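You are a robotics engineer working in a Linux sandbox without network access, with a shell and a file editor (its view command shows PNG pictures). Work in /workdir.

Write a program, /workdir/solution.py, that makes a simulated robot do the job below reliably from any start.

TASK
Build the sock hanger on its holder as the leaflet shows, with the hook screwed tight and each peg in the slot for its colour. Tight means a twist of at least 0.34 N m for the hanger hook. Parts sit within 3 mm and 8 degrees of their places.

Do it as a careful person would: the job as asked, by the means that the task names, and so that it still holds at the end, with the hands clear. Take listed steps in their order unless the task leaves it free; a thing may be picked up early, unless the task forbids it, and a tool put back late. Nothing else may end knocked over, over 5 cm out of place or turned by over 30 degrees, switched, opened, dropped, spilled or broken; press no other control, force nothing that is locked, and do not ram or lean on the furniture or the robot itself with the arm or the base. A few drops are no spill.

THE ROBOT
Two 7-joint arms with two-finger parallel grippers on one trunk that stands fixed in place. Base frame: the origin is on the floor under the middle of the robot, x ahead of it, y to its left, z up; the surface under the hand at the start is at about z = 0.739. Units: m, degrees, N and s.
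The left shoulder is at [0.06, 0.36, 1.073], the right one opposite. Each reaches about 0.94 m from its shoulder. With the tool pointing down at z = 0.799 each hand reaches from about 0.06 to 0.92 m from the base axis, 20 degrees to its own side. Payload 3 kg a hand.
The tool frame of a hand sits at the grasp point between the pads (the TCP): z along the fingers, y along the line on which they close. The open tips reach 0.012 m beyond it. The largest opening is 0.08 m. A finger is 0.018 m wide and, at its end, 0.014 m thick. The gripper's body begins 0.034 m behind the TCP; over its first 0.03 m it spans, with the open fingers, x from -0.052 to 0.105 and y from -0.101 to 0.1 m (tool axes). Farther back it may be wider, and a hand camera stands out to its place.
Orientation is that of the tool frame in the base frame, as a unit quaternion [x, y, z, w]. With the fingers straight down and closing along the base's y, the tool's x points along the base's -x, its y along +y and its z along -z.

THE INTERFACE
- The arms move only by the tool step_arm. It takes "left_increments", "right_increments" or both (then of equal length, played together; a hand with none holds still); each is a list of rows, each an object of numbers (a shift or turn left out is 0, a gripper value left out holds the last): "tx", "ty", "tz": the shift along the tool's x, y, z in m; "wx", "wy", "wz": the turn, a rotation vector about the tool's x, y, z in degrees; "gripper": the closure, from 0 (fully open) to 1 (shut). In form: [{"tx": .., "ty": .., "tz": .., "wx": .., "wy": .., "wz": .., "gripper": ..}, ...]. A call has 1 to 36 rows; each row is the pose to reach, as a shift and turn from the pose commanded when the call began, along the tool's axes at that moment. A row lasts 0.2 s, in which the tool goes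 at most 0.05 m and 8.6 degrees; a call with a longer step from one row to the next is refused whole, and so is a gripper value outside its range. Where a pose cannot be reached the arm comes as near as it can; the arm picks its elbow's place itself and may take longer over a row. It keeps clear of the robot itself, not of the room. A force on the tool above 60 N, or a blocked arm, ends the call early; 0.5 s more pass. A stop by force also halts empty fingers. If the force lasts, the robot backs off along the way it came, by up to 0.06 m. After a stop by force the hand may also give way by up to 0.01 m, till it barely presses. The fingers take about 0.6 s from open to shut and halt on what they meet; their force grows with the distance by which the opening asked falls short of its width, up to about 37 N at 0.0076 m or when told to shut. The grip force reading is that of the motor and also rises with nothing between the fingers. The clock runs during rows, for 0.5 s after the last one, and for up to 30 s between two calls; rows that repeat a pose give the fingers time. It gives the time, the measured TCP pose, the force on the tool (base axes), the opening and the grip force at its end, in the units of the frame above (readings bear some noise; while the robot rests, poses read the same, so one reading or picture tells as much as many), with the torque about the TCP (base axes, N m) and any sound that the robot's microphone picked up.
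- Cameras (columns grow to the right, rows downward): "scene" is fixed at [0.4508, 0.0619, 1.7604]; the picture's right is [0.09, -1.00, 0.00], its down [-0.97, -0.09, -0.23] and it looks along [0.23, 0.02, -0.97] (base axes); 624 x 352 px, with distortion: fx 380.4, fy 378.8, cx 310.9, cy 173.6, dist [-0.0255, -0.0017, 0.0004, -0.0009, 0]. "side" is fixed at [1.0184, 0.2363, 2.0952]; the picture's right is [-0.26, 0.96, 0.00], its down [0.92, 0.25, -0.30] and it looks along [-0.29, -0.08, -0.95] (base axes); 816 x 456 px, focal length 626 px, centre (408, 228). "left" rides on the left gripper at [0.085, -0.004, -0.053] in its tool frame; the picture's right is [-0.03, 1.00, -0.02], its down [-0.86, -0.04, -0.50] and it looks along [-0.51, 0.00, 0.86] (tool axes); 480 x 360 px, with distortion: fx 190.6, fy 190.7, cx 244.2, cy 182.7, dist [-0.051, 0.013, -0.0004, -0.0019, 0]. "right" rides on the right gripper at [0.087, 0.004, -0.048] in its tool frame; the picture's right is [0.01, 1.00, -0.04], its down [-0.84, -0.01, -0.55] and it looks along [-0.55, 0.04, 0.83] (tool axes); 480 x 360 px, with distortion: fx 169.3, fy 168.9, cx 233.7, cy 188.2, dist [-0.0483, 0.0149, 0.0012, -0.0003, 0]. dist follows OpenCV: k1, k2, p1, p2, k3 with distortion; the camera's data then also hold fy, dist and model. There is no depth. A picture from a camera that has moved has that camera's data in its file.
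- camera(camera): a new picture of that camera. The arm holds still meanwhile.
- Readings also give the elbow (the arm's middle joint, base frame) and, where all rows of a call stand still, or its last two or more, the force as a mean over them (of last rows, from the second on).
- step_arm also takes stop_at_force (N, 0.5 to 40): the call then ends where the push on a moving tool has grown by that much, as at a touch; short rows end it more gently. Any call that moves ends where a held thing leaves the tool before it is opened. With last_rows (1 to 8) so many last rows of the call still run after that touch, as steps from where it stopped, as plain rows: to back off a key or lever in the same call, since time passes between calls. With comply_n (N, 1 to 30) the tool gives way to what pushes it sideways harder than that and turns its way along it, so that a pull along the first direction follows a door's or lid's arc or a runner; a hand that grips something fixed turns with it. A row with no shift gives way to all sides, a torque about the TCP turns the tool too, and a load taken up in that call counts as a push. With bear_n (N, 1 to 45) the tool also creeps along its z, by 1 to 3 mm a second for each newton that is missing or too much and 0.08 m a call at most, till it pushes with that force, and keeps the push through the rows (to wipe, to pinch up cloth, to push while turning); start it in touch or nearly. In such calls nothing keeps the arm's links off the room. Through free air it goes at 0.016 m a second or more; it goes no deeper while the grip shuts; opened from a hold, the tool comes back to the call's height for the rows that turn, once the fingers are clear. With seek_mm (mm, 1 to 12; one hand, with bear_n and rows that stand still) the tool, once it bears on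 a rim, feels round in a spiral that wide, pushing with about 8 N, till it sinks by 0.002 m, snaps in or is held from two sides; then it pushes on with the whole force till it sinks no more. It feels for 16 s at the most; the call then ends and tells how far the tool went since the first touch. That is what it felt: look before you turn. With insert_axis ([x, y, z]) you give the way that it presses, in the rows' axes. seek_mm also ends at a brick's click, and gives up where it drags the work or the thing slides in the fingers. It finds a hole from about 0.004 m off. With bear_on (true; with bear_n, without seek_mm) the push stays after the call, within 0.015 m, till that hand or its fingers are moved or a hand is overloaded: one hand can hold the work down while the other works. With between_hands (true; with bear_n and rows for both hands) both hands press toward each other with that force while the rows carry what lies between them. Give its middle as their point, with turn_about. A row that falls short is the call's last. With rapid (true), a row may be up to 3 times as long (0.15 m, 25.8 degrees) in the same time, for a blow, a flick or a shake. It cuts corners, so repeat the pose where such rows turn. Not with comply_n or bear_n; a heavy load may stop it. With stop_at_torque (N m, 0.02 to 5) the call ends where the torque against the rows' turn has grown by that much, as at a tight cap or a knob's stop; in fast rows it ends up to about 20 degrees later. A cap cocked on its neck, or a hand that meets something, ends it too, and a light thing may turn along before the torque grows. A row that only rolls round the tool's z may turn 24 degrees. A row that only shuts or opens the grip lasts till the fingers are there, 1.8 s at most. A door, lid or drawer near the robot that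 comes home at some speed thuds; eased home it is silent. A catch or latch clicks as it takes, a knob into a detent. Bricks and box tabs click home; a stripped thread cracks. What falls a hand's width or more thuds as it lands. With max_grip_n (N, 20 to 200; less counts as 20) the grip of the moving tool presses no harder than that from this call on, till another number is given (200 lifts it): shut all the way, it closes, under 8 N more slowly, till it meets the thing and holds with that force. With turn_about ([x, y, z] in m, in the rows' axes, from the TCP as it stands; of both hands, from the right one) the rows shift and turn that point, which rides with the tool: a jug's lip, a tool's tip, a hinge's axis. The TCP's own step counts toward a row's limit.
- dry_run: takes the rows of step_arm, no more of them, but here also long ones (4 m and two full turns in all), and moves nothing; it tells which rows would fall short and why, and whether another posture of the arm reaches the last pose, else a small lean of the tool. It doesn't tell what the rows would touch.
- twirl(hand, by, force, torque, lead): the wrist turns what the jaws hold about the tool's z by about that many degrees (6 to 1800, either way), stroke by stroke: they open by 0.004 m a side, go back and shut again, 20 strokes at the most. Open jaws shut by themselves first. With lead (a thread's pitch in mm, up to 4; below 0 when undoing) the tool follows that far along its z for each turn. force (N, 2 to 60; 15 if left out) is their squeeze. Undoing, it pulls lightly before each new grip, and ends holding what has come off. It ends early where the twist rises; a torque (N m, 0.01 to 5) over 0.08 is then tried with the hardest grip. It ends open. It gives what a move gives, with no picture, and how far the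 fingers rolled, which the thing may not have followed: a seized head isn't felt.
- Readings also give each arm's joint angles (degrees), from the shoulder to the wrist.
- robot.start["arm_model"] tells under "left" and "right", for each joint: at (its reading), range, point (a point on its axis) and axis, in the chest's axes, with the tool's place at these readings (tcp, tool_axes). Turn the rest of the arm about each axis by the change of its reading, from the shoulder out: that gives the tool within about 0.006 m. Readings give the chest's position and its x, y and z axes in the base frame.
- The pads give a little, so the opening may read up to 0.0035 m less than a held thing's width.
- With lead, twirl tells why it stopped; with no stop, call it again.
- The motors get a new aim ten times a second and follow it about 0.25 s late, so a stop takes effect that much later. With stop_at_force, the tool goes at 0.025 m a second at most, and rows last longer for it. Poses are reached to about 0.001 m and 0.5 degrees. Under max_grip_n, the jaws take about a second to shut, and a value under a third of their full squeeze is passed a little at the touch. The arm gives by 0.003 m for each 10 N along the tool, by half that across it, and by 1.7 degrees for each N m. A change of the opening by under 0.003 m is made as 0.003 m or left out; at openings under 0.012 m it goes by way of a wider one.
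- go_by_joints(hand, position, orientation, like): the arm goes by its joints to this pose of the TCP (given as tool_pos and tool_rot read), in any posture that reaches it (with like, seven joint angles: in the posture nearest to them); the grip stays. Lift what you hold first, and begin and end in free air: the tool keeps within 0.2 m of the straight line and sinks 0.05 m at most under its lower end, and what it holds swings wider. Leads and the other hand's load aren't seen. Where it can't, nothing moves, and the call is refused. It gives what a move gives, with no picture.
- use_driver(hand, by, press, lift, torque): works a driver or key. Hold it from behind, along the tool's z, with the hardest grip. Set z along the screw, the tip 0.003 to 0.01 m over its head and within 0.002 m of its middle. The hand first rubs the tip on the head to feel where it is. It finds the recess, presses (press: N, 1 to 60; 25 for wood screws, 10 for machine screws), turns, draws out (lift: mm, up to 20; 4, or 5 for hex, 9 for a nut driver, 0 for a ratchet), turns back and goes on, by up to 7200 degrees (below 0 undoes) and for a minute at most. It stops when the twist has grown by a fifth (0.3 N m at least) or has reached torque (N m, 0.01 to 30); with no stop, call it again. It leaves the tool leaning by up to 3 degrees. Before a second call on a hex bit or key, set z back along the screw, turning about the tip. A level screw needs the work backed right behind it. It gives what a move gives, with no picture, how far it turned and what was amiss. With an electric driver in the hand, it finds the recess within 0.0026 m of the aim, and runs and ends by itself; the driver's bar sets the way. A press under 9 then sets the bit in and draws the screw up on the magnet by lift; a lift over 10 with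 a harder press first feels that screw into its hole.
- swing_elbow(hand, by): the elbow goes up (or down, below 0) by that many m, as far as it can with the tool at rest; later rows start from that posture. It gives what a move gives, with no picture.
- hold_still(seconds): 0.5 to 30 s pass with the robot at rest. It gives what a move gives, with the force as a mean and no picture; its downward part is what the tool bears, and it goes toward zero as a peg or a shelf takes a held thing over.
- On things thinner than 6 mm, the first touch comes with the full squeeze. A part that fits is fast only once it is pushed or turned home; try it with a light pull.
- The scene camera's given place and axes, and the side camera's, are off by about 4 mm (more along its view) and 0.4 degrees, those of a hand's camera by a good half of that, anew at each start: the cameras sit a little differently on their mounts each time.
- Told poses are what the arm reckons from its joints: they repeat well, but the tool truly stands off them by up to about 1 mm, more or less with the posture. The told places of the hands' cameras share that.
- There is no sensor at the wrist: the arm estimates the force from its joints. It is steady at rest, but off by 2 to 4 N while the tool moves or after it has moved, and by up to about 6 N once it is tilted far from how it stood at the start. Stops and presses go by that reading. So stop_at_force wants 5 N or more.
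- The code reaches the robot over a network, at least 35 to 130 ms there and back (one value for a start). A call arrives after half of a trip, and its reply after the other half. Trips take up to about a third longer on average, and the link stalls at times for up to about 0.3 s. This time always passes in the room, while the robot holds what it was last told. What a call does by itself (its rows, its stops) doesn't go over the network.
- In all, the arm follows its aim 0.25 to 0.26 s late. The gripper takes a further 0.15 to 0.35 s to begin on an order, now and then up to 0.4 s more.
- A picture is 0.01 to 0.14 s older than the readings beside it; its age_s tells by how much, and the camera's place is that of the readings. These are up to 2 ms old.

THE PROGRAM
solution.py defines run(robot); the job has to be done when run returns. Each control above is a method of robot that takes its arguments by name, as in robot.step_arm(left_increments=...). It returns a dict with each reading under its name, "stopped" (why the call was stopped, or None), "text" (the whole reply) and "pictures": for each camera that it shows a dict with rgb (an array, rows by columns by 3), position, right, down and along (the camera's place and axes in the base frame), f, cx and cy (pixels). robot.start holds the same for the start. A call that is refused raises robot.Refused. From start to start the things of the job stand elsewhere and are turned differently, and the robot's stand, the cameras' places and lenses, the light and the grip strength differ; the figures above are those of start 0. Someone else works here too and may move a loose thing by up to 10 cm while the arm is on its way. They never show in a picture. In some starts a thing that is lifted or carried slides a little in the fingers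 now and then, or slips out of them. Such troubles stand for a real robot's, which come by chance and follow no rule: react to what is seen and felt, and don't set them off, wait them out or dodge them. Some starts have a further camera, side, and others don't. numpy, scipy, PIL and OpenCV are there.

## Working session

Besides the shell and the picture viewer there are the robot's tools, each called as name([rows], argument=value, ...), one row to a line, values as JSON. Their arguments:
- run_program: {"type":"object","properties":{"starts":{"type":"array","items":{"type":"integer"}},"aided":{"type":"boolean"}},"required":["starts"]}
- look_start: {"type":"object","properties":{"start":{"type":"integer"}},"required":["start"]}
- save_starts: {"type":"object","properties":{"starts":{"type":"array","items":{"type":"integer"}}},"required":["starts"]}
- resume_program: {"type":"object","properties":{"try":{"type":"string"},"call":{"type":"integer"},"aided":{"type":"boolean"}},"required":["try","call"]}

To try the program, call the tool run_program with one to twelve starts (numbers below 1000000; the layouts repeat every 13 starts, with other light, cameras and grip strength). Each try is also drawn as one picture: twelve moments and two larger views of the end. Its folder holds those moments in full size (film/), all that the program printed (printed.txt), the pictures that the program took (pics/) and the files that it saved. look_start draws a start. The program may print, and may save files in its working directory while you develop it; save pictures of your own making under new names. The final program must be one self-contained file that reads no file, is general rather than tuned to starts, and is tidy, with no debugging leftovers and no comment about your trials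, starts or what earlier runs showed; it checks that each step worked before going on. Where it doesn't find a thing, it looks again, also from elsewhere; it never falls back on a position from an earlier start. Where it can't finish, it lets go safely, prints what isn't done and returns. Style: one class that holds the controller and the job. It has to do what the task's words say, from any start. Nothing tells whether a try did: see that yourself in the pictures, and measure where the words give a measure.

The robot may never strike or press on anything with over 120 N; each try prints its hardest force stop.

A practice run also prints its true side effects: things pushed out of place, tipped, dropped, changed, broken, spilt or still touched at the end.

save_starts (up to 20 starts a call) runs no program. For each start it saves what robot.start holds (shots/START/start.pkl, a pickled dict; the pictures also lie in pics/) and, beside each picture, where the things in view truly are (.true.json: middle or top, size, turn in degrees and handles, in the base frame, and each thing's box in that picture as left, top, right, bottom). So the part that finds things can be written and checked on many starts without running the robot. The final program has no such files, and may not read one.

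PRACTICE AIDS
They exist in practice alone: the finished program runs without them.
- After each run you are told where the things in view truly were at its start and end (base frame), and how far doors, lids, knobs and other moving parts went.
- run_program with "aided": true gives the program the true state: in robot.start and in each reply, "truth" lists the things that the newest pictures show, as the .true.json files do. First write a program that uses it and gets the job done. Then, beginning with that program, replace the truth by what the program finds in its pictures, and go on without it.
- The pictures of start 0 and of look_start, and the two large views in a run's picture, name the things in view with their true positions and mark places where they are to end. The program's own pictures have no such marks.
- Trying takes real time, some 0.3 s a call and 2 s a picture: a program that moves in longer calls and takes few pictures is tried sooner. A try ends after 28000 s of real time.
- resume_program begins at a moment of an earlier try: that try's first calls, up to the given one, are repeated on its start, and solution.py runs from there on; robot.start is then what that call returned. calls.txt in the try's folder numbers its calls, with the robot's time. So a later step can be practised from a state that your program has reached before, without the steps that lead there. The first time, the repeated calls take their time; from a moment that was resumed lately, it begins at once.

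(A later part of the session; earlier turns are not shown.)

```bash
cd /workdir/src && python /tmp/e1.py && cd .. && diff -r src src_v024 | wc -l; cat src/p4_find.py
```

```text
98
# ---------------------------------------------------------------------- finding things

def white_balance(pictures):
    pixels = np.vstack([rgb[::2, ::2].reshape(-1, 3) for rgb in pictures]).astype(np.float32)
    pixels = pixels[pixels.max(1) < 250]
    white = np.median(pixels[pixels.min(1) >= np.percentile(pixels.min(1), 96)], axis=0)
    return white.mean() / white


def ramp(values, zero, one):
    return np.clip((values - zero) / (one - zero), 0, 1)


def colour_match(rgb, colour):
    """How well white-balanced pixels match a colour of the kit, from 0 to 1."""
    red, green, blue = np.moveaxis(np.log(rgb + 4), -1, 0)
    if colour == "teal":
        return ramp(green - red, 0.1, 0.35) * ramp(blue - green, 0.22, 0.12) * ramp(blue - green, -0.5, -0.3)
    if colour == "blue":
        return ramp(blue - red, 0.1, 0.35) * ramp(blue - green, 0.08, 0.2)
    if colour == "red":
        return ramp(red - green, 0.55, 0.8)
    if colour == "yellow":
        return ramp(green - blue, 0.5, 0.75) * ramp(red - green, 0.36, 0.22)
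    return ramp(rgb.min(-1) / (rgb.max(-1) + 1), 0.62, 0.8)


def colour_map(view, colour, table):
    rgb = cv2.GaussianBlur(np.float32(view.rgb * view.balance), (0, 0), 0.6)
    match = colour_match(rgb, colour)
    pixels, shown = project(view, level_grid(table, 0.02)[8:-10])
    if shown.any():
        ground = np.median(sample(rgb, pixels)[shown], axis=0)
        if colour == "white":
            match *= ramp(rgb.min(-1) / ground.min(), 1.15, 1.6)
        elif colour_match(ground, colour) > 0.1:
            match *= ramp(rgb.max(-1) / ground.max(), 1.15, 1.5)
    return match.astype(np.float32)


def level_grid(height, cell):
    x, y = np.meshgrid(*(np.arange(low, high, cell) for low, high in AREA.T), indexing="ij")
    return np.stack([x, y, np.full_like(x, height)], -1)


def edge_field(views, height, cell):
    """Edge directions on a level plane, as doubled-angle vectors averaged over the views."""
    grid = level_grid(height, cell)
    total, count = np.zeros(grid.shape[:2] + (2,), np.float32), np.full(grid.shape[:2], 0.05, np.float32)
    for view in views:
        pixels, shown = project(view, grid)
        flat = np.log(sample(view.rgb, pixels) + np.float32(20))
        dx, dy = (cv2.Sobel(flat, -1, *order) / 8 for order in ((0, 1), (1, 0)))
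        field = np.stack([(dx * dx - dy * dy).sum(-1), 2 * (dx * dy).sum(-1)], -1)
        weight = shown * unit(camera_of(view)[:3, 3] - grid)[..., 2] ** 6
        total += field * (weight / ((dx * dx + dy * dy).sum(-1) + 0.04 ** 2))[..., None]
        count += weight
    return cv2.GaussianBlur(total / count[..., None], (0, 0), 1.2)


def search_upright(body, views, table, scale, count, cell=2 * MM):
    """The likeliest poses of parts that stand on the table, by their level edges: (score, pose)."""
    points, tangents = [], []
    for part in body:
        shape = model(part.kind)
        on_top = shape.normals_a[:, 2] + shape.normals_b[:, 2] > 0.9
        points.append(apply(part.pose, scale * (shape.points + shape.radii[:, None]
                                                * (shape.normals_a + shape.normals_b))[on_top]))
        tangents.append(shape.tangents[on_top])
    points, tangents = np.vstack(points), np.vstack(tangents)
    upper = points[:, 2] > (points[:, 2].min() + points[:, 2].max()) / 2
    layers = [(layer, edge_field(views, table + points[layer, 2].mean(), cell)) for layer in (upper, ~upper)]
    half = int(np.linalg.norm(points[:, :2], axis=1).max() / cell) + 2
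    yaws = np.arange(0, 360 / SYMMETRY[body[0].kind], 200 / half)
    scores = np.zeros((len(yaws),) + layers[0][1].shape[:2], np.float32)
    for (number, yaw), (layer, field) in product(enumerate(yaws), layers):
        cells = np.round(apply(turn(Z, yaw), points[layer])[:, :2] / cell).astype(int) + half
        doubled = 2 * (np.arctan2(tangents[layer, 1], tangents[layer, 0]) + np.radians(yaw + 90))
        for channel, values in enumerate((np.cos(doubled), np.sin(doubled))):
            kernel = np.zeros((2 * half + 1,) * 2, np.float32)
            np.add.at(kernel, tuple(cells.T), values / len(points))
            scores[number] += cv2.filter2D(field[..., channel], -1, kernel, borderType=cv2.BORDER_CONSTANT)
    best, found = scores.max(0), []
    for _ in range(count):
        i, j = np.unravel_index(best.argmax(), best.shape)
        place = np.r_[AREA[0] + cell * np.array([i, j]), table]
        found.append((best[i, j], shift(place) @ turn(Z, yaws[scores[:, i, j].argmax()])))
        best[max(i - 12, 0):i + 13, max(j - 12, 0):j + 13] = -1
    return found


def silhouette(kind, pose, view, scale):
    """The part's filled outline in a picture, cropped, with the crop's first pixel."""
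    shape = model(kind)
    pixels = project(view, apply(pose, scale * shape.corners))[0].clip(-200, 1000)
    corner = np.floor(pixels.min(0)).astype(int)
    mask = np.zeros(np.ceil(pixels.max(0) - corner).astype(int)[::-1] + 1, np.uint8)
    for piece in np.split(np.int32(16 * (pixels - corner)), shape.piece_ends):
        cv2.fillConvexPoly(mask, cv2.convexHull(piece), 1, shift=4)
    return mask, corner


def crop(image, corner, size):
    """A window of an image, zero where it lies outside."""
    return cv2.warpAffine(image, np.float32([[1, 0, -corner[0]], [0, 1, -corner[1]]]),
                          (int(size[0]), int(size[1])), flags=cv2.INTER_NEAREST)


def evidence(view, colour, table, scale, known):
    """Per pixel: 1 where the colour shows, -1 where it doesn't, 0 where known things cover it."""
    match = 2 * colour_map(view, colour, table) - 1
    for part in known:
        if project(view, apply(part.pose, scale * model(part.kind).corners))[1].any():
            mask, corner = silhouette(part.kind, part.pose, view, scale)
            covered = cv2.dilate(crop(mask, -corner, match.shape[::-1]), np.ones((3, 3))) > 0
            may_show = part.kind in ("holder", "rack") or part.colour not in (colour, None)
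            match[covered] = match[covered].clip(-0.1, 1 if may_show else 0)
    for box in grown(finger_boxes(view.opening), 3 * MM) if view.tool is not None else ():
        pixels = project(view, apply(view.tool, list(product(*box.T))))[0]
        cv2.fillConvexPoly(match, cv2.convexHull(np.int32(pixels)), 0)
    return match


def patches(view, match, table, smallest, largest):
    """The patches of a colour on the table whose areas (mm^2) are in range: (promise, place)."""
    _, labels, stats, centres = cv2.connectedComponentsWithStats(np.uint8(match > 0.2))
    places = on_level(view, centres, table + 0.015)
    local = apply(inverse(camera_of(view)), places)
    areas = stats[:, 4] * (local[:, 2] / MM / view.focal[0]) ** 2 * unit(local)[:, 2]
    inside = (places[:, :2] > AREA[0]).all(1) & (places[:, :2] < AREA[1]).all(1)
    whole = (stats[:, :2] > 0).all(1) & (stats[:, :2] + stats[:, 2:4] < match.shape[::-1]).all(1)
    promises = whole + np.bincount(labels.ravel(), match.ravel()) / stats[:, 4] * areas / (areas + 2 * smallest)
    return [(promises[n], places[n]) for n in range(1, len(areas)) if inside[n] and smallest < areas[n] < largest]


def silhouette_score(part, views, matches, scale):
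    """The evidence under the part's outline, and the outline's area."""
    score = area = 0
    for view, match in zip(views, matches):
        mask, corner = silhouette(part.kind, part.pose, view, scale)
        under = crop(match, corner, mask.shape[::-1]) * mask
        score, area = score + under.sum(), area + np.abs(under).sum()
    return score, max(area, 1)


def guesses(kind, view, match, place, table, scale, count):
    """The resting poses near a place whose outlines cover the evidence best."""
    margin = int(0.05 * view.focal[0] / np.linalg.norm(camera_of(view)[:3, 3] - place))
    found = []
    for rest, yaw in product(rests(kind), range(0, 360, 6 if kind == "arm" else 12)):
        part = new_part(kind, shift([*place[:2], table]) @ turn(Z, yaw) @ scaled(rest, scale))
        mask, corner = silhouette(kind, part.pose, view, scale)
        window = crop(match, corner - margin, np.array(mask.shape[::-1]) + 2 * margin)
        _, score, _, at = cv2.minMaxLoc(cv2.matchTemplate(window, np.float32(mask), cv2.TM_CCORR))
        middle = middle_of(part, scale)
        moved = on_level(view, project(view, middle)[0] + at - margin, middle[2])[0]
        found.append((score, shift(moved - middle) @ part.pose))
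    return unlike_poses(kind, [pose for _, pose in sorted(found, key=lambda entry: -entry[0])], 40, count)


def unlike_poses(kind, poses, angle, count):
    """The first so many poses that are turned from each other by more than an angle."""
    chosen = []
    for pose in poses:
        if len(chosen) < count and all(gap(twin, other)[1] > angle for twin in twins(kind, pose) for other in chosen):
            chosen.append(pose)
    return chosen


def twins(kind, pose):
    """The poses in which a part looks the same."""
    return [pose @ turn(Z, 360 * n / SYMMETRY[kind]) for n in range(SYMMETRY[kind])]


def look_alikes(part):
    """Poses that a fit can mistake for one another: an arm slid along itself or turned end for end."""
    slides = product((0, 180), (0, -7, 7, -14, 14)) if part.kind == "arm" else [(0, 0)]
    return [part.pose @ turn(Z, yaw) @ shift(x * MM * X) for yaw, x in slides]


def best_match(candidates, views, matches, table, scale, known, tumbled=False):
    """Fits each of the guessed parts to the pictures, and gives the one that explains them best."""
    heights = relief(known, table, scale)[1]
    for part in candidates:
        lean = 8 if tumbled or part.kind == "hook" else 0
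        fit([part], views, scale, (10, 10, 5 if tumbled else 0.3, lean, lean, 10), (5, 4, 3), known)
        result = fit([part], views, scale, (3, 3, 1, lean, lean, 5), (3, 2, 2), known)
        score, area = silhouette_score(part, views, matches, scale)
        part.share = result.share * (result.count > 30 and lowest_of(part, scale) > table - 5 * MM)
        part.cover = score / area
        floats = depth_in(heights, apply(part.pose, scale * part_points(part.kind))).max() < -5 * MM
        part.merit = max(score, 0) * part.share ** 2 * (0.4 if floats else 1.2 if is_upright(part) else 1)
    return max(candidates, key=lambda part: part.merit)


def identify(kinds, views, matches, place, table, scale, known):
    """The part that best explains the patch at a place, or None."""
    best = best_match([new_part(kind, pose) for kind in kinds for view, match in zip(views[:2], matches)
                       for pose in guesses(kind, view, match, place, table, scale, 6)], views, matches, table, scale, known)
    best = best_match([new_part(best.kind, pose) for pose in look_alikes(best)], views, matches, table, scale, known)
    if best.share < 0.55 or best.cover < 0.3:
        return None
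    if is_upright(best):
        best.pose = levelled(shift((table - best.pose[2, 3]) * Z) @ best.pose)
    return best


def find_loose(kinds, colour, views, table, scale, known):
    """Looks for loose parts of one colour, at most one for each entry of kinds."""
    kinds, found, tried = list(kinds), [], []
    while kinds:
        matches = {id(view): evidence(view, colour, table, scale, known + found) for view in views}
        seeds = [seed for view in views
                 for seed in patches(view, matches[id(view)], table, 450, 14000)]
        part = None
        for _, place in sorted(seeds, key=lambda seed: -seed[0]):
            if sum(np.linalg.norm(place - other) < 0.03 for other in tried) > 1 or len(tried) > 20:
                continue
            chosen = best_views(views, place, known, scale)
            shown = [matches[id(view)] for view in chosen]
            there = [crop(match, project(view, place)[0] - 12, (25, 25)).max() > 0.5 for view, match in zip(chosen, shown)]
            if np.mean(there) > 0.6:
                part = identify(sorted(set(kinds)), chosen, shown, place, table, scale, known + found)
                if part is not None:
                    break
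                tried.append(place)
        if part is None:
            break
        part.colour = colour
        found.append(part)
        kinds.remove(part.kind)
    return found


def votes_for(points, views, matches):
    """How many pictures show the colour at each point; one that shows another colour counts twice against it."""
    votes = 0
    for view, match in zip(views, matches):
        pixels, shown = project(view, points)
        votes += shown * sample(np.minimum(match, 2 * match), pixels)
    return votes


def colour_spots(colour, views, near, ground, scale, known):
    """Places on or over the ground where several pictures show a colour that known things don't explain."""
    matches = [evidence(view, colour, near[2], scale, known) for view in views]
    for view, match in zip(views, matches):
        if colour == "white" and match.max() > 0:
            match[match > 0] *= depth_in(ground, on_level(view, np.argwhere(match > 0)[:, ::-1], near[2]) * (1, 1, 0))
    grid = np.array([level_grid(near[2] + z * MM, 6 * MM) for z in range(6, 125, 7)])
    mass = ndimage.gaussian_filter((votes_for(grid, views, matches) - 1).clip(0, 2), 2)
    promises, places = mass * (mass > 0.005) / (0.15 + np.linalg.norm(grid - near, axis=-1)), []
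    while promises.any() and len(places) < 12:
        places.append(grid[np.unravel_index(promises.argmax(), promises.shape)])
        promises[np.linalg.norm((grid - places[-1]) * (1, 1, 0.5), axis=-1) < 0.07] = 0
    return places


def tumbled_guesses(kind, views, matches, place, table, scale):
    """Poses of any tilt near a place in which a part keeps within the colour in all pictures, by random climbs."""
    cell, random = 3 * MM, np.random.default_rng(len(views))
    corner = np.r_[place[:2] - 50 * cell, table - 2 * cell]
    grid = corner + cell * np.moveaxis(np.indices((101, 101, 64)), 0, -1)
    votes = ndimage.gaussian_filter(np.where(grid[..., 2] < table, -2, votes_for(grid, views, matches).clip(-2)), 0.7)
    points = scale * inner_points(kind)

    def scores_of(turns, middles):
        cells = np.int32((points @ turns.transpose(0, 2, 1) + middles[:, None] - corner) / cell + 0.5)
        return votes[tuple(cells.clip(0, np.array(votes.shape) - 1).T)].mean(0)

    chances = np.exp(2 * votes - (np.linalg.norm(grid - place, axis=-1) / 0.05) ** 2).ravel()
    middles = random.choice(grid.reshape(-1, 3), 3000, p=chances / chances.sum())
    turns = Rotation.from_quat(random.normal(size=(3000, 4))).as_matrix()
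    scores = scores_of(turns, middles)
    for size in np.geomspace(1, 0.1, 70):
        new_turns = Rotation.from_rotvec(random.normal(0, 0.4 * size, middles.shape)).as_matrix() @ turns
        new_middles = middles + random.normal(0, 0.008 * size, middles.shape)
        new_scores = scores_of(new_turns, new_middles)
        better = new_scores > scores
        turns[better], middles[better], scores[better] = new_turns[better], new_middles[better], new_scores[better]
        best = np.argsort(-scores)[:int(0.97 * len(scores))]
        turns, middles, scores = turns[best], middles[best], scores[best]
    poses = [shift(middle) @ turn(rotation_of(axes)) @ shift(-scale * model(kind).middle) for axes, middle in zip(turns, middles)]
    return unlike_poses(kind, poses, 20, 30)


def find_tumbled(part, views, place, table, scale, known):
    """The pose of a part that lies near a place in whatever way and on whatever thing, or None."""
    def best_of(poses):
        return best_match([new_part(part.kind, pose) for pose in poses], views, matches, table, scale, known, tumbled=True)

    matches = [evidence(view, part.colour, table, scale, known) for view in views]
    middle, (axis, yaws) = scale * model(part.kind).middle, (X, (0, 180)) if part.kind == "arm" else (Z, (0,))
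    best = best_of(tumbled_guesses(part.kind, views, matches, place, table, scale))
    best = best_of(best.pose @ shift(middle) @ turn(axis, roll) @ turn(Z, yaw) @ shift(-middle)
                   for roll, yaw in product(range(0, 360, 30), yaws))
    best = best_of(look_alikes(best))
    if best.share < 0.6 or best.cover < 0.35:
        return None
    return levelled(best.pose) if is_upright(best) else best.pose


def holder_guesses(views):
    starts = [start for lift in (-0.008, 0, 0.008) for start in search_upright(
        [new_part("holder", np.eye(4))], views, TABLE_HEIGHT + lift, 1.0, 2)]
    return [pose for _, pose in sorted(starts, key=lambda start: -start[0])[:3]]


def fit_holder(poses, views):
    """The holder fitted from the best of some guessed poses, with the kit's scale and the cameras' mounts."""
    results = []
    for pose in poses:
        holder = new_part("holder", pose)
        mounts = {hand: np.eye(4) for hand in HANDS}
        copies = [Record(**{**vars(view), "mount": mounts[view.hand]}) for view in views]
        result = fit([holder], copies, 1.0, (10, 10, 10, 0, 0, 5), (7, 6, 5, 4, 3, 3, 2, 2, 2), calibrate=True)
        results.append(Record(holder=holder, mounts=mounts, **vars(result)))
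    return max(results, key=lambda result: result.share)


def rack_places(rack_pose, scale):
    return [rack_pose @ shift(scale * MM * np.array([i * SIZE.rack_pitch, j * SIZE.rack_row, SIZE.rack_top]))
            for i, j in product((-1, 0, 1), (-0.5, 0.5))]


def rack_matches(body, views, table, scale):
    """The poses in which the pictures show a rack with its pegs, the best first."""
    def moved(pose):
        return [new_part(part.kind, pose @ inverse(body[0].pose) @ part.pose) for part in body]

    matches = []
    for _, pose in search_upright(moved(np.eye(4)), views, table, scale, 5):
        chosen = best_views(views, apply(pose, 0.06 * Z), [], scale)
        for trial in (moved(pose @ shift(n * scale * MM * SIZE.rack_pitch * X)) for n in (-1, 0, 1)):
            matches.append((fit(trial, chosen, scale, (5, 5, 0, 0, 0, 4), (6, 4, 3, 2, 2)).share, trial[0].pose))
    return [pose for share, pose in sorted(matches, key=lambda match: -match[0]) if share > 0.55]


def find_racks(views, table, scale):
    """Up to two racks, each followed by its six pegs."""
    def loaded(pose):
        rack = new_part("rack", pose)
        return [rack] + [new_part("peg", place, carrier=rack) for place in rack_places(pose, scale)]

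    poses = rack_matches(loaded(np.eye(4)), views, table, scale)
    poses = poses[:1] + [pose for pose in poses if gap(pose, poses[0])[0] > 0.095][:1]
    return [part for pose in poses for part in loaded(pose)]


def refind_rack(body, views, table, scale, known):
    """Finds a rack with its pegs again after it has been moved; tells whether it did."""
    was = body[0].pose
    taken = [part.pose for part in known if part.kind == "rack" and part is not body[0]]
    for pose in rack_matches(body, views, table, scale):
        if all(gap(pose, other)[0] > 0.08 for other in taken):
            motion = min(twins("rack", pose), key=lambda twin: gap(twin, was)[1]) @ inverse(was)
            for part in body:
                part.pose = motion @ part.pose
            return True
    return False


def measure_held(part, view, scale, others):
    """The pose in the tool of a part between the fingers; it may have slid or turned on the pads."""
    best = 0.45, part.pose
    for x, z, pitch in sorted(product((0, -6, 6), (0, -4, 5), (0, -10, 10, -20, 20)), key=np.linalg.norm):
        trial = new_part(part.kind, view.tool @ shift(MM * (x * X + z * Z)) @ turn(Y, pitch) @ inverse(view.tool) @ part.pose)
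        result = fit([trial], [view], scale, (1.5, 0.5, 1.5, 0.05, 3, 0.1), (6, 4, 3, 2, 2), others, view.tool)
        if result.share > best[0] + 0.05:
            best = result.share, trial.pose
        if best[0] > 0.7:
            break
    return inverse(view.tool) @ best[1]


def find_leaflet(views, table, scale, known):
    """The leaflet, found as a white sheet of its width that stands on the table, or None."""
    half, lean = SIZE.sheet_width / 2, turn(Y, SIZE.sheet_lean)
    across = np.linspace(12 - half, half - 12, 9)
    inside = [(0, y, 10) for y in across] + [(0, side * (half - 12), z) for side in (-1, 1) for z in (30, 60, 90)]
    outside = [(0, y, -12) for y in across] + [(0, side * (half + 14), z) for side in (-1, 1) for z in (10, 30, 50)]
    poses = np.array([shift((x, y, table)) @ turned for turned in [turn(Z, yaw) @ lean for yaw in range(-18, 19, 3)]
                      for x in np.arange(0.76, 1.14, 0.01) for y in np.arange(-0.4, 0.5, 0.015)])
    points = placed(poses, MM * np.array(inside + outside))
    total, count = 0, 0.5
    for view in views:
        pixels, shown = project(view, points)
        total, count = total + shown * sample(evidence(view, "white", table, scale, known), pixels), count + shown
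    scores = (total / count) @ np.repeat((1, -1), len(inside)) / (2 * len(inside))
    leaflet = new_part("leaflet", poses[scores.argmax()])
    fit([leaflet], views, 1.0, (20, 20, 0, 0, 0, 4), (6, 5, 4, 3, 2), known, leaflet.pose @ inverse(lean))
    return leaflet if scores.max() > 0.3 else None


def table_top(parts, centre, scale):
    """A map of where the table surely is: between the things that stand on it, and to the sides of its centre."""
    points = [apply(part.pose, scale * model(part.kind).points) for part in parts] + [centre + TABLE_SIDES]
    ground = np.zeros(np.int32(cells_of(AREA[1])), np.uint8)
    return cv2.fillConvexPoly(ground, cv2.convexHull(np.int32(cells_of(np.vstack(points))[:, ::-1])), 1)


def colour_at(views, point):
    """The white-balanced colour of a point in the nearest view that shows it, or None."""
    patch = point + 2 * MM * np.array([X, Y, -X, -Y, 0 * X])
    for view in sorted(views, key=lambda view: np.linalg.norm(camera_of(view)[:3, 3] - point)):
        if in_sight(view, patch, [], 1.0).all():
            return np.median(sample(view.rgb, project(view, patch)[0]), axis=0) * view.balance
    return None


def tint_of(rgb):
    logs = np.log(np.asarray(rgb) + 4.0)
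    return logs - logs.mean(-1, keepdims=True)


def nearest_colour(rgb):
    """The peg colour that a sample shows, or None if it is too pale."""
    strength, name = max((tint_of(rgb) @ unit(tint), name) for name, tint in PEG_TINTS.items())
    return name if strength > 0.15 else None


def share_out_colours(samples):
    """Names the colours of samples that hold equally many of each peg colour."""
    tints = tint_of(samples)
    names = list(PEG_TINTS) * (len(samples) // len(PEG_TINTS))
    wanted = np.array([PEG_TINTS[name] for name in names])
    costs = np.linalg.norm((tints - tints.mean(0))[:, None] - (wanted - wanted.mean(0)), axis=-1) ** 2
    return [names[n] for n in linear_sum_assignment(costs)[1]]


def read_plan(view, leaflet):
    """The pegs' colours from the hub outward in the leaflet's view from above, or None."""
    sideways, upward = np.meshgrid(np.arange(-110, 111), np.arange(-55, 76))
    sheet = PLAN_VIEW + MM * np.stack([0 * upward, sideways, upward], -1)
    flat = np.float32(sample(view.rgb, project(view, apply(leaflet.pose, sheet))[0]))
    tints = tint_of(flat) - np.median(tint_of(flat[:, 70:150]), axis=(0, 1))
    teal = cv2.GaussianBlur(tints[..., 1] - tints[..., 0], (0, 0), 6) * (np.abs(sideways) < 45) * (np.abs(upward) < 20)
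    hub = np.array(np.unravel_index(teal.argmax(), teal.shape)[::-1])
    diagonals = unit(list(product((-1, 1), repeat=2)))
    radii = (SIZE.hub_hole_at - SIZE.tenon_at + SIZE.slot_first + SIZE.slot_pitch * np.arange(3))[:, None, None]
    tints, readings = cv2.GaussianBlur(np.float32(tints), (0, 0), 1.5), []
    for size, order in product(np.arange(0.34, 0.45, 0.005), permutations(PEG_TINTS)):
        dots = sample(tints, hub + size * radii * diagonals).mean(1)
        wanted = np.array([PEG_TINTS[name] for name in order])
        readings.append((np.sum(dots * unit(wanted - wanted.mean(0))), order))
    score, order = max(readings)
    return order if teal.max() > 0.2 and score > 0.2 else None
```

```bash
cd /workdir && cat src/p*.py dev/debug.py > solution.py && python -c "import solution"
```

```text
(no output)
```

run_program(starts=[0,12,17,24,25,27,29,30,31,34], aided=true)

```text
start 0: the program ran to its end; ended at 1051 s after 546 calls; force stops 0; side effects: none; picture: runs/025_start0/film.png
truly, at the start (base frame, m): hanger hub middle [0.749, 0.234, 0.765], turned -135.0 degrees; hanger arm middle [0.534, 0.34, 0.75], turned -63.0 degrees; hanger arm middle [0.687, 0.351, 0.75], turned -71.0 degrees; hanger arm middle [0.811, 0.422, 0.75], turned -56.0 degrees; hanger arm middle [0.625, 0.178, 0.75], turned 76.0 degrees; hanger peg middle [0.604, -0.134, 0.786], turned 95.0 degrees; hanger peg middle [0.652, -0.173, 0.786], turned 95.0 degrees; hanger peg middle [0.814, -0.14, 0.786], turned 97.0 degrees; hanger peg middle [0.645, -0.087, 0.786], turned -86.0 degrees; hanger peg middle [0.853, -0.091, 0.786], turned 97.0 degrees; hanger peg middle [0.6, -0.091, 0.786], turned 95.0 degrees; hanger peg middle [0.803, -0.054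, 0.786], turned 97.0 degrees; hanger peg middle [0.859, -0.134, 0.786], turned 97.0 degrees; hanger peg middle [0.649, -0.13, 0.786], turned 95.0 degrees; hanger peg middle [0.848, -0.049, 0.786], turned -79.0 degrees; hanger peg middle [0.608, -0.177, 0.786], turned 92.0 degrees
truly, at the end (base frame, m): hanger hub middle [0.704, 0.101, 0.815], turned -130.0 degrees; hanger arm middle [0.653, 0.039, 0.817], turned -130.0 degrees; hanger arm middle [0.643, 0.153, 0.817], turned 139.0 degrees; hanger arm middle [0.766, 0.049, 0.817], turned -40.0 degrees; hanger arm middle [0.756, 0.163, 0.817], turned 50.0 degrees; hanger peg middle [0.742, 0.145, 0.798], turned -130.0 degrees; hanger peg middle [0.749, 0.063, 0.798], turned 140.0 degrees; hanger peg middle [0.66, 0.139, 0.798], turned 140.0 degrees; hanger peg middle [0.667, 0.056, 0.798], turned -131.0 degrees; hanger peg middle [0.774, 0.042, 0.798], turned 139.0 degrees; hanger peg middle [0.763, 0.17, 0.798], turned 51.0 degrees; hanger peg middle [0.636, 0.159, 0.798], turned 140.0 degrees; hanger peg middle [0.647, 0.032, 0.798], turned 50.0 degrees; hanger peg middle [0.783, 0.194, 0.798], turned 50.0 degrees; hanger peg middle [0.798, 0.022, 0.798], turned -37.0 degrees; hanger peg middle [0.611, 0.181, 0.799], turned 137.0 degrees

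start 12: the program ran to its end; ended at 1266 s after 713 calls; force stops 0; side effects: none; picture: runs/025_start12/film.png
truly, at the start (base frame, m): hanger hub middle [0.783, -0.118, 0.763], turned 97.0 degrees; hanger arm middle [0.596, 0.189, 0.747], turned -89.0 degrees; hanger arm middle [0.901, 0.244, 0.747], turned 146.0 degrees; hanger arm middle [0.883, 0.369, 0.747], turned -156.0 degrees; hanger arm middle [0.672, -0.065, 0.747], turned 121.0 degrees; hanger peg middle [0.813, -0.317, 0.785], turned 96.0 degrees; hanger peg middle [0.679, -0.314, 0.785], turned 93.0 degrees; hanger peg middle [0.854, -0.223, 0.785], turned 98.0 degrees; hanger peg middle [0.806, -0.226, 0.785], turned 96.0 degrees; hanger peg middle [0.676, -0.268, 0.785], turned 92.0 degrees; hanger peg middle [0.681, -0.359, 0.785], turned 93.0 degrees; hanger peg middle [0.86, -0.313, 0.785], turned 94.0 degrees; hanger peg middle [0.726, -0.311, 0.785], turned -83.0 degrees; hanger peg middle [0.729, -0.356, 0.785], turned 93.0 degrees; hanger peg middle [0.857, -0.268, 0.785], turned 94.0 degrees; hanger peg middle [0.81, -0.272, 0.785], turned -86.0 degrees
truly, at the end (base frame, m): hanger hub middle [0.762, -0.01, 0.816], turned 48.0 degrees; hanger arm middle [0.826, -0.067, 0.817], turned -42.0 degrees; hanger arm middle [0.699, 0.047, 0.817], turned 138.0 degrees; hanger arm middle [0.705, -0.072, 0.817], turned -133.0 degrees; hanger arm middle [0.818, 0.054, 0.817], turned 49.0 degrees; hanger peg middle [0.72, -0.055, 0.798], turned -130.0 degrees; hanger peg middle [0.803, 0.036, 0.798], turned 50.0 degrees; hanger peg middle [0.808, -0.051, 0.798], turned 140.0 degrees; hanger peg middle [0.717, 0.031, 0.798], turned 140.0 degrees; hanger peg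 middle [0.825, 0.061, 0.798], turned 47.0 degrees; hanger peg middle [0.698, -0.079, 0.798], turned 47.0 degrees; hanger peg middle [0.833, -0.073, 0.798], turned 138.0 degrees; hanger peg middle [0.692, 0.054, 0.798], turned 142.0 degrees; hanger peg middle [0.848, 0.086, 0.8], turned -131.0 degrees; hanger peg middle [0.858, -0.095, 0.798], turned 138.0 degrees; hanger peg middle [0.666, 0.076, 0.798], turned -44.0 degrees

start 17: the program ran to its end; ended at 1303 s after 622 calls; force stops 0; side effects: none; picture: runs/025_start17/film.png
truly, at the start (base frame, m): hanger hub middle [0.623, 0.379, 0.761], turned 153.0 degrees; hanger arm middle [0.55, 0.267, 0.746], turned 84.0 degrees; hanger arm middle [0.728, 0.228, 0.746], turned -125.0 degrees; hanger arm middle [0.766, 0.1, 0.746], turned -83.0 degrees; hanger arm middle [0.819, 0.314, 0.746], turned -85.0 degrees; hanger peg middle [0.662, -0.227, 0.782], turned 78.0 degrees; hanger peg middle [0.688, -0.323, 0.782], turned -105.0 degrees; hanger peg middle [0.811, -0.234, 0.782], turned 75.0 degrees; hanger peg middle [0.707, -0.237, 0.782], turned -99.0 degrees; hanger peg middle [0.822, -0.192, 0.782], turned 75.0 degrees; hanger peg middle [0.653, -0.27, 0.782], turned 78.0 degrees; hanger peg middle [0.834, -0.149, 0.782], turned 75.0 degrees; hanger peg middle [0.866, -0.204, 0.782], turned 75.0 degrees; hanger peg middle [0.697, -0.28, 0.782], turned 78.0 degrees; hanger peg middle [0.878, -0.161, 0.782], turned 75.0 degrees; hanger peg middle [0.643, -0.313, 0.782], turned 78.0 degrees
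truly, at the end (base frame, m): hanger hub middle [0.731, 0.03, 0.813], turned 50.0 degrees; hanger arm middle [0.784, 0.094, 0.814], turned 50.0 degrees; hanger arm middle [0.678, -0.033, 0.814], turned -130.0 degrees; hanger arm middle [0.794, -0.023, 0.814], turned -40.0 degrees; hanger arm middle [0.668, 0.083, 0.814], turned 140.0 degrees; hanger peg middle [0.769, 0.076, 0.795], turned 53.0 degrees; hanger peg middle [0.693, -0.015, 0.795], turned 50.0 degrees; hanger peg middle [0.686, 0.068, 0.795], turned 142.0 degrees; hanger peg middle [0.776, -0.008, 0.795], turned -40.0 degrees; hanger peg middle [0.801, -0.029, 0.795], turned -41.0 degrees; hanger peg middle [0.661, 0.089, 0.795], turned -37.0 degrees; hanger peg middle [0.672, -0.04, 0.795], turned 50.0 degrees; hanger peg middle [0.79, 0.101, 0.795], turned 52.0 degrees; hanger peg middle [0.636, 0.11, 0.795], turned -37.0 degrees; hanger peg middle [0.811, 0.126, 0.795], turned 52.0 degrees; hanger peg middle [0.652, -0.065, 0.795], turned 51.0 degrees

start 24: the program ran to its end; ended at 1258 s after 635 calls; force stops 0; side effects: none; picture: runs/025_start24/film.png
truly, at the start (base frame, m): hanger hub middle [0.889, 0.288, 0.766], turned 89.0 degrees; hanger arm middle [0.684, -0.07, 0.751], turned 43.0 degrees; hanger arm middle [0.688, 0.132, 0.751], turned -95.0 degrees; hanger arm middle [0.871, -0.064, 0.751], turned 18.0 degrees; hanger arm middle [0.588, 0.045, 0.751], turned -90.0 degrees; hanger peg middle [0.593, -0.258, 0.787], turned 74.0 degrees; hanger peg middle [0.625, -0.312, 0.787], turned 74.0 degrees; hanger peg middle [0.815, -0.384, 0.787], turned 59.0 degrees; hanger peg middle [0.637, -0.27, 0.787], turned 74.0 degrees; hanger peg middle [0.754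, -0.398, 0.787], turned 59.0 degrees; hanger peg middle [0.581, -0.299, 0.787], turned 74.0 degrees; hanger peg middle [0.798, -0.323, 0.787], turned 59.0 degrees; hanger peg middle [0.776, -0.36, 0.787], turned 59.0 degrees; hanger peg middle [0.613, -0.354, 0.787], turned 74.0 degrees; hanger peg middle [0.793, -0.421, 0.787], turned 59.0 degrees; hanger peg middle [0.569, -0.341, 0.787], turned 74.0 degrees
truly, at the end (base frame, m): hanger hub middle [0.73, -0.073, 0.817], turned 42.0 degrees; hanger arm middle [0.675, -0.012, 0.818], turned 132.0 degrees; hanger arm middle [0.669, -0.127, 0.818], turned -138.0 degrees; hanger arm middle [0.785, -0.132, 0.818], turned -48.0 degrees; hanger arm middle [0.791, -0.018, 0.818], turned 42.0 degrees; hanger peg middle [0.774, -0.033, 0.799], turned 42.0 degrees; hanger peg middle [0.69, -0.029, 0.799], turned 135.0 degrees; hanger peg middle [0.685, -0.113, 0.8], turned 42.0 degrees; hanger peg middle [0.769, -0.115, 0.799], turned -48.0 degrees; hanger peg middle [0.791, -0.139, 0.799], turned 133.0 degrees; hanger peg middle [0.798, -0.012, 0.799], turned -138.0 degrees; hanger peg middle [0.669, -0.005, 0.799], turned -50.0 degrees; hanger peg middle [0.662, -0.133, 0.799], turned 40.0 degrees; hanger peg middle [0.813, -0.163, 0.799], turned 132.0 degrees; hanger peg middle [0.638, -0.155, 0.799], turned 42.0 degrees; hanger peg middle [0.647, 0.018, 0.799], turned -47.0 degrees

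start 25: the program ran to its end; ended at 1271 s after 618 calls; force stops 0; side effects: none; picture: runs/025_start25/film.png
truly, at the start (base frame, m): hanger hub middle [0.783, -0.118, 0.763], turned 97.0 degrees; hanger arm middle [0.596, 0.189, 0.747], turned -89.0 degrees; hanger arm middle [0.901, 0.245, 0.747], turned 146.0 degrees; hanger arm middle [0.883, 0.369, 0.747], turned -156.0 degrees; hanger arm middle [0.672, -0.065, 0.747], turned 121.0 degrees; hanger peg middle [0.813, -0.317, 0.785], turned 96.0 degrees; hanger peg middle [0.679, -0.313, 0.785], turned 93.0 degrees; hanger peg middle [0.854, -0.222, 0.785], turned 98.0 degrees; hanger peg middle [0.806, -0.226, 0.785], turned 96.0 degrees; hanger peg middle [0.676, -0.268, 0.785], turned 92.0 degrees; hanger peg middle [0.681, -0.359, 0.785], turned 93.0 degrees; hanger peg middle [0.86, -0.313, 0.785], turned 94.0 degrees; hanger peg middle [0.726, -0.311, 0.785], turned -83.0 degrees; hanger peg middle [0.729, -0.356, 0.785], turned 93.0 degrees; hanger peg middle [0.857, -0.268, 0.785], turned 94.0 degrees; hanger peg middle [0.81, -0.271, 0.785], turned -86.0 degrees
truly, at the end (base frame, m): hanger hub middle [0.763, -0.009, 0.816], turned 48.0 degrees; hanger arm middle [0.826, -0.066, 0.817], turned -42.0 degrees; hanger arm middle [0.699, 0.047, 0.817], turned 139.0 degrees; hanger arm middle [0.705, -0.072, 0.817], turned -132.0 degrees; hanger arm middle [0.819, 0.054, 0.817], turned 48.0 degrees; hanger peg middle [0.717, 0.032, 0.798], turned -40.0 degrees; hanger peg middle [0.803, 0.036, 0.798], turned 48.0 degrees; hanger peg middle [0.808, -0.05, 0.798], turned 141.0 degrees; hanger peg middle [0.722, -0.054, 0.798], turned -130.0 degrees; hanger peg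 middle [0.826, 0.062, 0.798], turned 47.0 degrees; hanger peg middle [0.692, 0.054, 0.798], turned -42.0 degrees; hanger peg middle [0.834, -0.073, 0.798], turned 138.0 degrees; hanger peg middle [0.699, -0.079, 0.798], turned -130.0 degrees; hanger peg middle [0.667, 0.076, 0.798], turned 139.0 degrees; hanger peg middle [0.858, -0.095, 0.798], turned 137.0 degrees; hanger peg middle [0.676, -0.104, 0.798], turned -132.0 degrees

start 27: the program ran to its end; ended at 1189 s after 651 calls; force stops 0; side effects: none; picture: runs/025_start27/film.png
truly, at the start (base frame, m): hanger hub middle [0.57, 0.006, 0.759], turned -115.0 degrees; hanger arm middle [0.604, 0.226, 0.744], turned 10.0 degrees; hanger arm middle [0.73, 0.341, 0.744], turned -104.0 degrees; hanger arm middle [0.593, 0.365, 0.744], turned 54.0 degrees; hanger arm middle [0.758, 0.108, 0.744], turned -86.0 degrees; hanger peg middle [0.629, -0.137, 0.781], turned 108.0 degrees; hanger peg middle [0.702, -0.208, 0.781], turned 108.0 degrees; hanger peg middle [0.784, -0.134, 0.781], turned 104.0 degrees; hanger peg middle [0.657, -0.223, 0.781], turned 108.0 degrees; hanger peg middle [0.806, -0.221, 0.781], turned 104.0 degrees; hanger peg middle [0.643, -0.18, 0.781], turned 108.0 degrees; hanger peg middle [0.84, -0.166, 0.781], turned 104.0 degrees; hanger peg middle [0.795, -0.178, 0.781], turned 104.0 degrees; hanger peg middle [0.688, -0.165, 0.781], turned 108.0 degrees; hanger peg middle [0.83, -0.123, 0.781], turned 104.0 degrees; hanger peg middle [0.674, -0.123, 0.781], turned 108.0 degrees
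truly, at the end (base frame, m): hanger hub middle [0.713, 0.038, 0.812], turned -131.0 degrees; hanger arm middle [0.649, 0.093, 0.814], turned 139.0 degrees; hanger arm middle [0.777, -0.016, 0.814], turned -40.0 degrees; hanger arm middle [0.769, 0.101, 0.814], turned 48.0 degrees; hanger arm middle [0.657, -0.025, 0.814], turned -131.0 degrees; hanger peg middle [0.753, 0.083, 0.794], turned -133.0 degrees; hanger peg middle [0.667, 0.078, 0.794], turned 139.0 degrees; hanger peg middle [0.759, -0.001, 0.794], turned 139.0 degrees; hanger peg middle [0.673, -0.007, 0.794], turned -132.0 degrees; hanger peg middle [0.651, -0.032, 0.794], turned 48.0 degrees; hanger peg middle [0.775, 0.108, 0.794], turned 49.0 degrees; hanger peg middle [0.784, -0.023, 0.794], turned 140.0 degrees; hanger peg middle [0.642, 0.1, 0.794], turned -40.0 degrees; hanger peg middle [0.629, -0.057, 0.794], turned 49.0 degrees; hanger peg middle [0.617, 0.121, 0.794], turned 141.0 degrees; hanger peg middle [0.797, 0.133, 0.794], turned 47.0 degrees

start 29: the program ran to its end; ended at 1416 s after 708 calls; force stops 0; side effects: none; picture: runs/025_start29/film.png
truly, at the start (base frame, m): hanger hub middle [0.835, 0.515, 0.758], turned -158.0 degrees; hanger arm middle [0.884, 0.251, 0.742], turned -165.0 degrees; hanger arm middle [0.635, 0.142, 0.742], turned 175.0 degrees; hanger arm middle [0.669, 0.292, 0.742], turned 12.0 degrees; hanger arm middle [0.784, 0.345, 0.742], turned -76.0 degrees; hanger peg middle [0.603, -0.166, 0.78], turned 74.0 degrees; hanger peg middle [0.624, -0.265, 0.78], turned 74.0 degrees; hanger peg middle [0.804, -0.192, 0.78], turned 59.0 degrees; hanger peg middle [0.636, -0.222, 0.78], turned 74.0 degrees; hanger peg middle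 [0.781, -0.23, 0.78], turned -119.0 degrees; hanger peg middle [0.591, -0.209, 0.78], turned 74.0 degrees; hanger peg middle [0.828, -0.153, 0.78], turned 59.0 degrees; hanger peg middle [0.821, -0.255, 0.78], turned 59.0 degrees; hanger peg middle [0.648, -0.178, 0.78], turned 74.0 degrees; hanger peg middle [0.868, -0.178, 0.78], turned 59.0 degrees; hanger peg middle [0.578, -0.252, 0.78], turned 74.0 degrees
truly, at the end (base frame, m): hanger hub middle [0.72, 0.074, 0.811], turned 134.0 degrees; hanger arm middle [0.661, 0.134, 0.812], turned 134.0 degrees; hanger arm middle [0.781, 0.132, 0.812], turned 43.0 degrees; hanger arm middle [0.658, 0.016, 0.812], turned -137.0 degrees; hanger arm middle [0.778, 0.012, 0.812], turned -47.0 degrees; hanger peg middle [0.764, 0.115, 0.793], turned -137.0 degrees; hanger peg middle [0.676, 0.118, 0.793], turned 134.0 degrees; hanger peg middle [0.762, 0.03, 0.793], turned 133.0 degrees; hanger peg middle [0.675, 0.032, 0.792], turned -137.0 degrees; hanger peg middle [0.785, 0.005, 0.792], turned -45.0 degrees; hanger peg middle [0.789, 0.138, 0.792], turned 43.0 degrees; hanger peg middle [0.655, 0.142, 0.793], turned -46.0 degrees; hanger peg middle [0.651, 0.009, 0.792], turned 45.0 degrees; hanger peg middle [0.813, 0.161, 0.793], turned 45.0 degrees; hanger peg middle [0.632, 0.166, 0.793], turned 134.0 degrees; hanger peg middle [0.808, -0.019, 0.793], turned 134.0 degrees

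start 30: the program ran to its end; ended at 1197 s after 607 calls; force stops 0; side effects: none; picture: runs/025_start30/film.png
truly, at the start (base frame, m): hanger hub middle [0.623, 0.379, 0.761], turned 153.0 degrees; hanger arm middle [0.55, 0.267, 0.746], turned 84.0 degrees; hanger arm middle [0.728, 0.228, 0.746], turned -125.0 degrees; hanger arm middle [0.766, 0.1, 0.746], turned -83.0 degrees; hanger arm middle [0.819, 0.314, 0.746], turned -85.0 degrees; hanger peg middle [0.662, -0.227, 0.782], turned 78.0 degrees; hanger peg middle [0.688, -0.323, 0.782], turned -105.0 degrees; hanger peg middle [0.811, -0.234, 0.782], turned 75.0 degrees; hanger peg middle [0.707, -0.237, 0.782], turned -99.0 degrees; hanger peg middle [0.822, -0.192, 0.782], turned 75.0 degrees; hanger peg middle [0.653, -0.27, 0.782], turned 78.0 degrees; hanger peg middle [0.834, -0.149, 0.782], turned 75.0 degrees; hanger peg middle [0.866, -0.204, 0.782], turned 75.0 degrees; hanger peg middle [0.697, -0.28, 0.782], turned 78.0 degrees; hanger peg middle [0.878, -0.161, 0.782], turned 75.0 degrees; hanger peg middle [0.643, -0.313, 0.782], turned 78.0 degrees
truly, at the end (base frame, m): hanger hub middle [0.731, 0.031, 0.813], turned -130.0 degrees; hanger arm middle [0.668, 0.084, 0.814], turned 141.0 degrees; hanger arm middle [0.679, -0.031, 0.814], turned -131.0 degrees; hanger arm middle [0.795, -0.021, 0.814], turned -40.0 degrees; hanger arm middle [0.785, 0.094, 0.814], turned 49.0 degrees; hanger peg middle [0.77, 0.076, 0.795], turned 50.0 degrees; hanger peg middle [0.694, -0.014, 0.795], turned 47.0 degrees; hanger peg middle [0.686, 0.069, 0.795], turned 141.0 degrees; hanger peg middle [0.778, -0.007, 0.795], turned 142.0 degrees; hanger peg middle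 [0.672, -0.039, 0.795], turned 49.0 degrees; hanger peg middle [0.661, 0.09, 0.795], turned -39.0 degrees; hanger peg middle [0.804, -0.029, 0.796], turned 140.0 degrees; hanger peg middle [0.792, 0.101, 0.795], turned 50.0 degrees; hanger peg middle [0.636, 0.111, 0.795], turned -40.0 degrees; hanger peg middle [0.827, -0.048, 0.795], turned 139.0 degrees; hanger peg middle [0.651, -0.063, 0.795], turned 50.0 degrees

start 31: the program ran to its end; ended at 1051 s after 548 calls; force stops 0; side effects: none; picture: runs/025_start31/film.png
truly, at the start (base frame, m): hanger hub middle [0.625, 0.166, 0.772], turned -43.0 degrees; hanger arm middle [0.65, 0.345, 0.758], turned 62.0 degrees; hanger arm middle [0.822, 0.326, 0.758], turned -178.0 degrees; hanger arm middle [0.742, 0.128, 0.758], turned -79.0 degrees; hanger arm middle [0.788, 0.279, 0.758], turned 0.0 degrees; hanger peg middle [0.656, -0.166, 0.793], turned -95.0 degrees; hanger peg middle [0.693, -0.255, 0.793], turned 85.0 degrees; hanger peg middle [0.824, -0.264, 0.793], turned 99.0 degrees; hanger peg middle [0.701, -0.17, 0.793], turned 87.0 degrees; hanger peg middle [0.787, -0.313, 0.793], turned 99.0 degrees; hanger peg middle [0.652, -0.208, 0.793], turned 85.0 degrees; hanger peg middle [0.781, -0.271, 0.793], turned 99.0 degrees; hanger peg middle [0.831, -0.306, 0.793], turned -80.0 degrees; hanger peg middle [0.697, -0.213, 0.793], turned 85.0 degrees; hanger peg middle [0.774, -0.229, 0.793], turned 99.0 degrees; hanger peg middle [0.648, -0.251, 0.793], turned 85.0 degrees
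truly, at the end (base frame, m): hanger hub middle [0.741, 0.001, 0.822], turned -46.0 degrees; hanger arm middle [0.799, 0.056, 0.824], turned 43.0 degrees; hanger arm middle [0.687, 0.059, 0.824], turned 134.0 degrees; hanger arm middle [0.796, -0.056, 0.824], turned -46.0 degrees; hanger arm middle [0.684, -0.053, 0.824], turned -136.0 degrees; hanger peg middle [0.783, 0.04, 0.805], turned 43.0 degrees; hanger peg middle [0.7, -0.038, 0.805], turned -136.0 degrees; hanger peg middle [0.781, -0.04, 0.805], turned 133.0 degrees; hanger peg middle [0.702, 0.043, 0.805], turned 137.0 degrees; hanger peg middle [0.677, -0.06, 0.805], turned 45.0 degrees; hanger peg middle [0.807, 0.062, 0.806], turned 45.0 degrees; hanger peg middle [0.68, 0.065, 0.805], turned -47.0 degrees; hanger peg middle [0.803, -0.063, 0.805], turned -47.0 degrees; hanger peg middle [0.825, -0.086, 0.806], turned 135.0 degrees; hanger peg middle [0.658, 0.088, 0.805], turned -47.0 degrees; hanger peg middle [0.829, 0.084, 0.805], turned 43.0 degrees

start 34: the program ran to its end; ended at 1443 s after 751 calls; force stops 0; side effects: none; picture: runs/025_start34/film.png
truly, at the start (base frame, m): hanger hub middle [0.654, 0.255, 0.775], turned -6.0 degrees; hanger arm middle [0.545, 0.13, 0.76], turned 96.0 degrees; hanger arm middle [0.575, 0.397, 0.76], turned -35.0 degrees; hanger arm middle [0.844, 0.493, 0.76], turned -129.0 degrees; hanger arm middle [0.819, 0.221, 0.76], turned -140.0 degrees; hanger peg middle [0.651, -0.129, 0.796], turned 105.0 degrees; hanger peg middle [0.695, -0.118, 0.796], turned 105.0 degrees; hanger peg middle [0.789, -0.058, 0.796], turned 89.0 degrees; hanger peg middle [0.673, -0.034, 0.796], turned 105.0 degrees; hanger peg middle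 [0.788, -0.102, 0.796], turned 89.0 degrees; hanger peg middle [0.684, -0.076, 0.796], turned 105.0 degrees; hanger peg middle [0.834, -0.016, 0.796], turned 89.0 degrees; hanger peg middle [0.833, -0.102, 0.796], turned 89.0 degrees; hanger peg middle [0.64, -0.087, 0.796], turned -73.0 degrees; hanger peg middle [0.789, -0.015, 0.796], turned 89.0 degrees; hanger peg middle [0.629, -0.046, 0.796], turned 105.0 degrees
truly, at the end (base frame, m): hanger hub middle [0.701, 0.162, 0.826], turned -129.0 degrees; hanger arm middle [0.751, 0.225, 0.827], turned 51.0 degrees; hanger arm middle [0.763, 0.111, 0.827], turned -40.0 degrees; hanger arm middle [0.639, 0.214, 0.827], turned 140.0 degrees; hanger arm middle [0.648, 0.1, 0.827], turned -131.0 degrees; hanger peg middle [0.738, 0.207, 0.808], turned -129.0 degrees; hanger peg middle [0.656, 0.2, 0.809], turned 140.0 degrees; hanger peg middle [0.663, 0.117, 0.808], turned 52.0 degrees; hanger peg middle [0.745, 0.126, 0.809], turned 141.0 degrees; hanger peg middle [0.642, 0.093, 0.809], turned 49.0 degrees; hanger peg middle [0.77, 0.105, 0.808], turned -40.0 degrees; hanger peg middle [0.758, 0.232, 0.808], turned 52.0 degrees; hanger peg middle [0.632, 0.22, 0.808], turned 140.0 degrees; hanger peg middle [0.606, 0.242, 0.809], turned -41.0 degrees; hanger peg middle [0.795, 0.084, 0.808], turned 140.0 degrees; hanger peg middle [0.778, 0.257, 0.808], turned 51.0 degrees
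The hanger isn't finished: the arms don't line up with the holder. Parts not in place: none.
```

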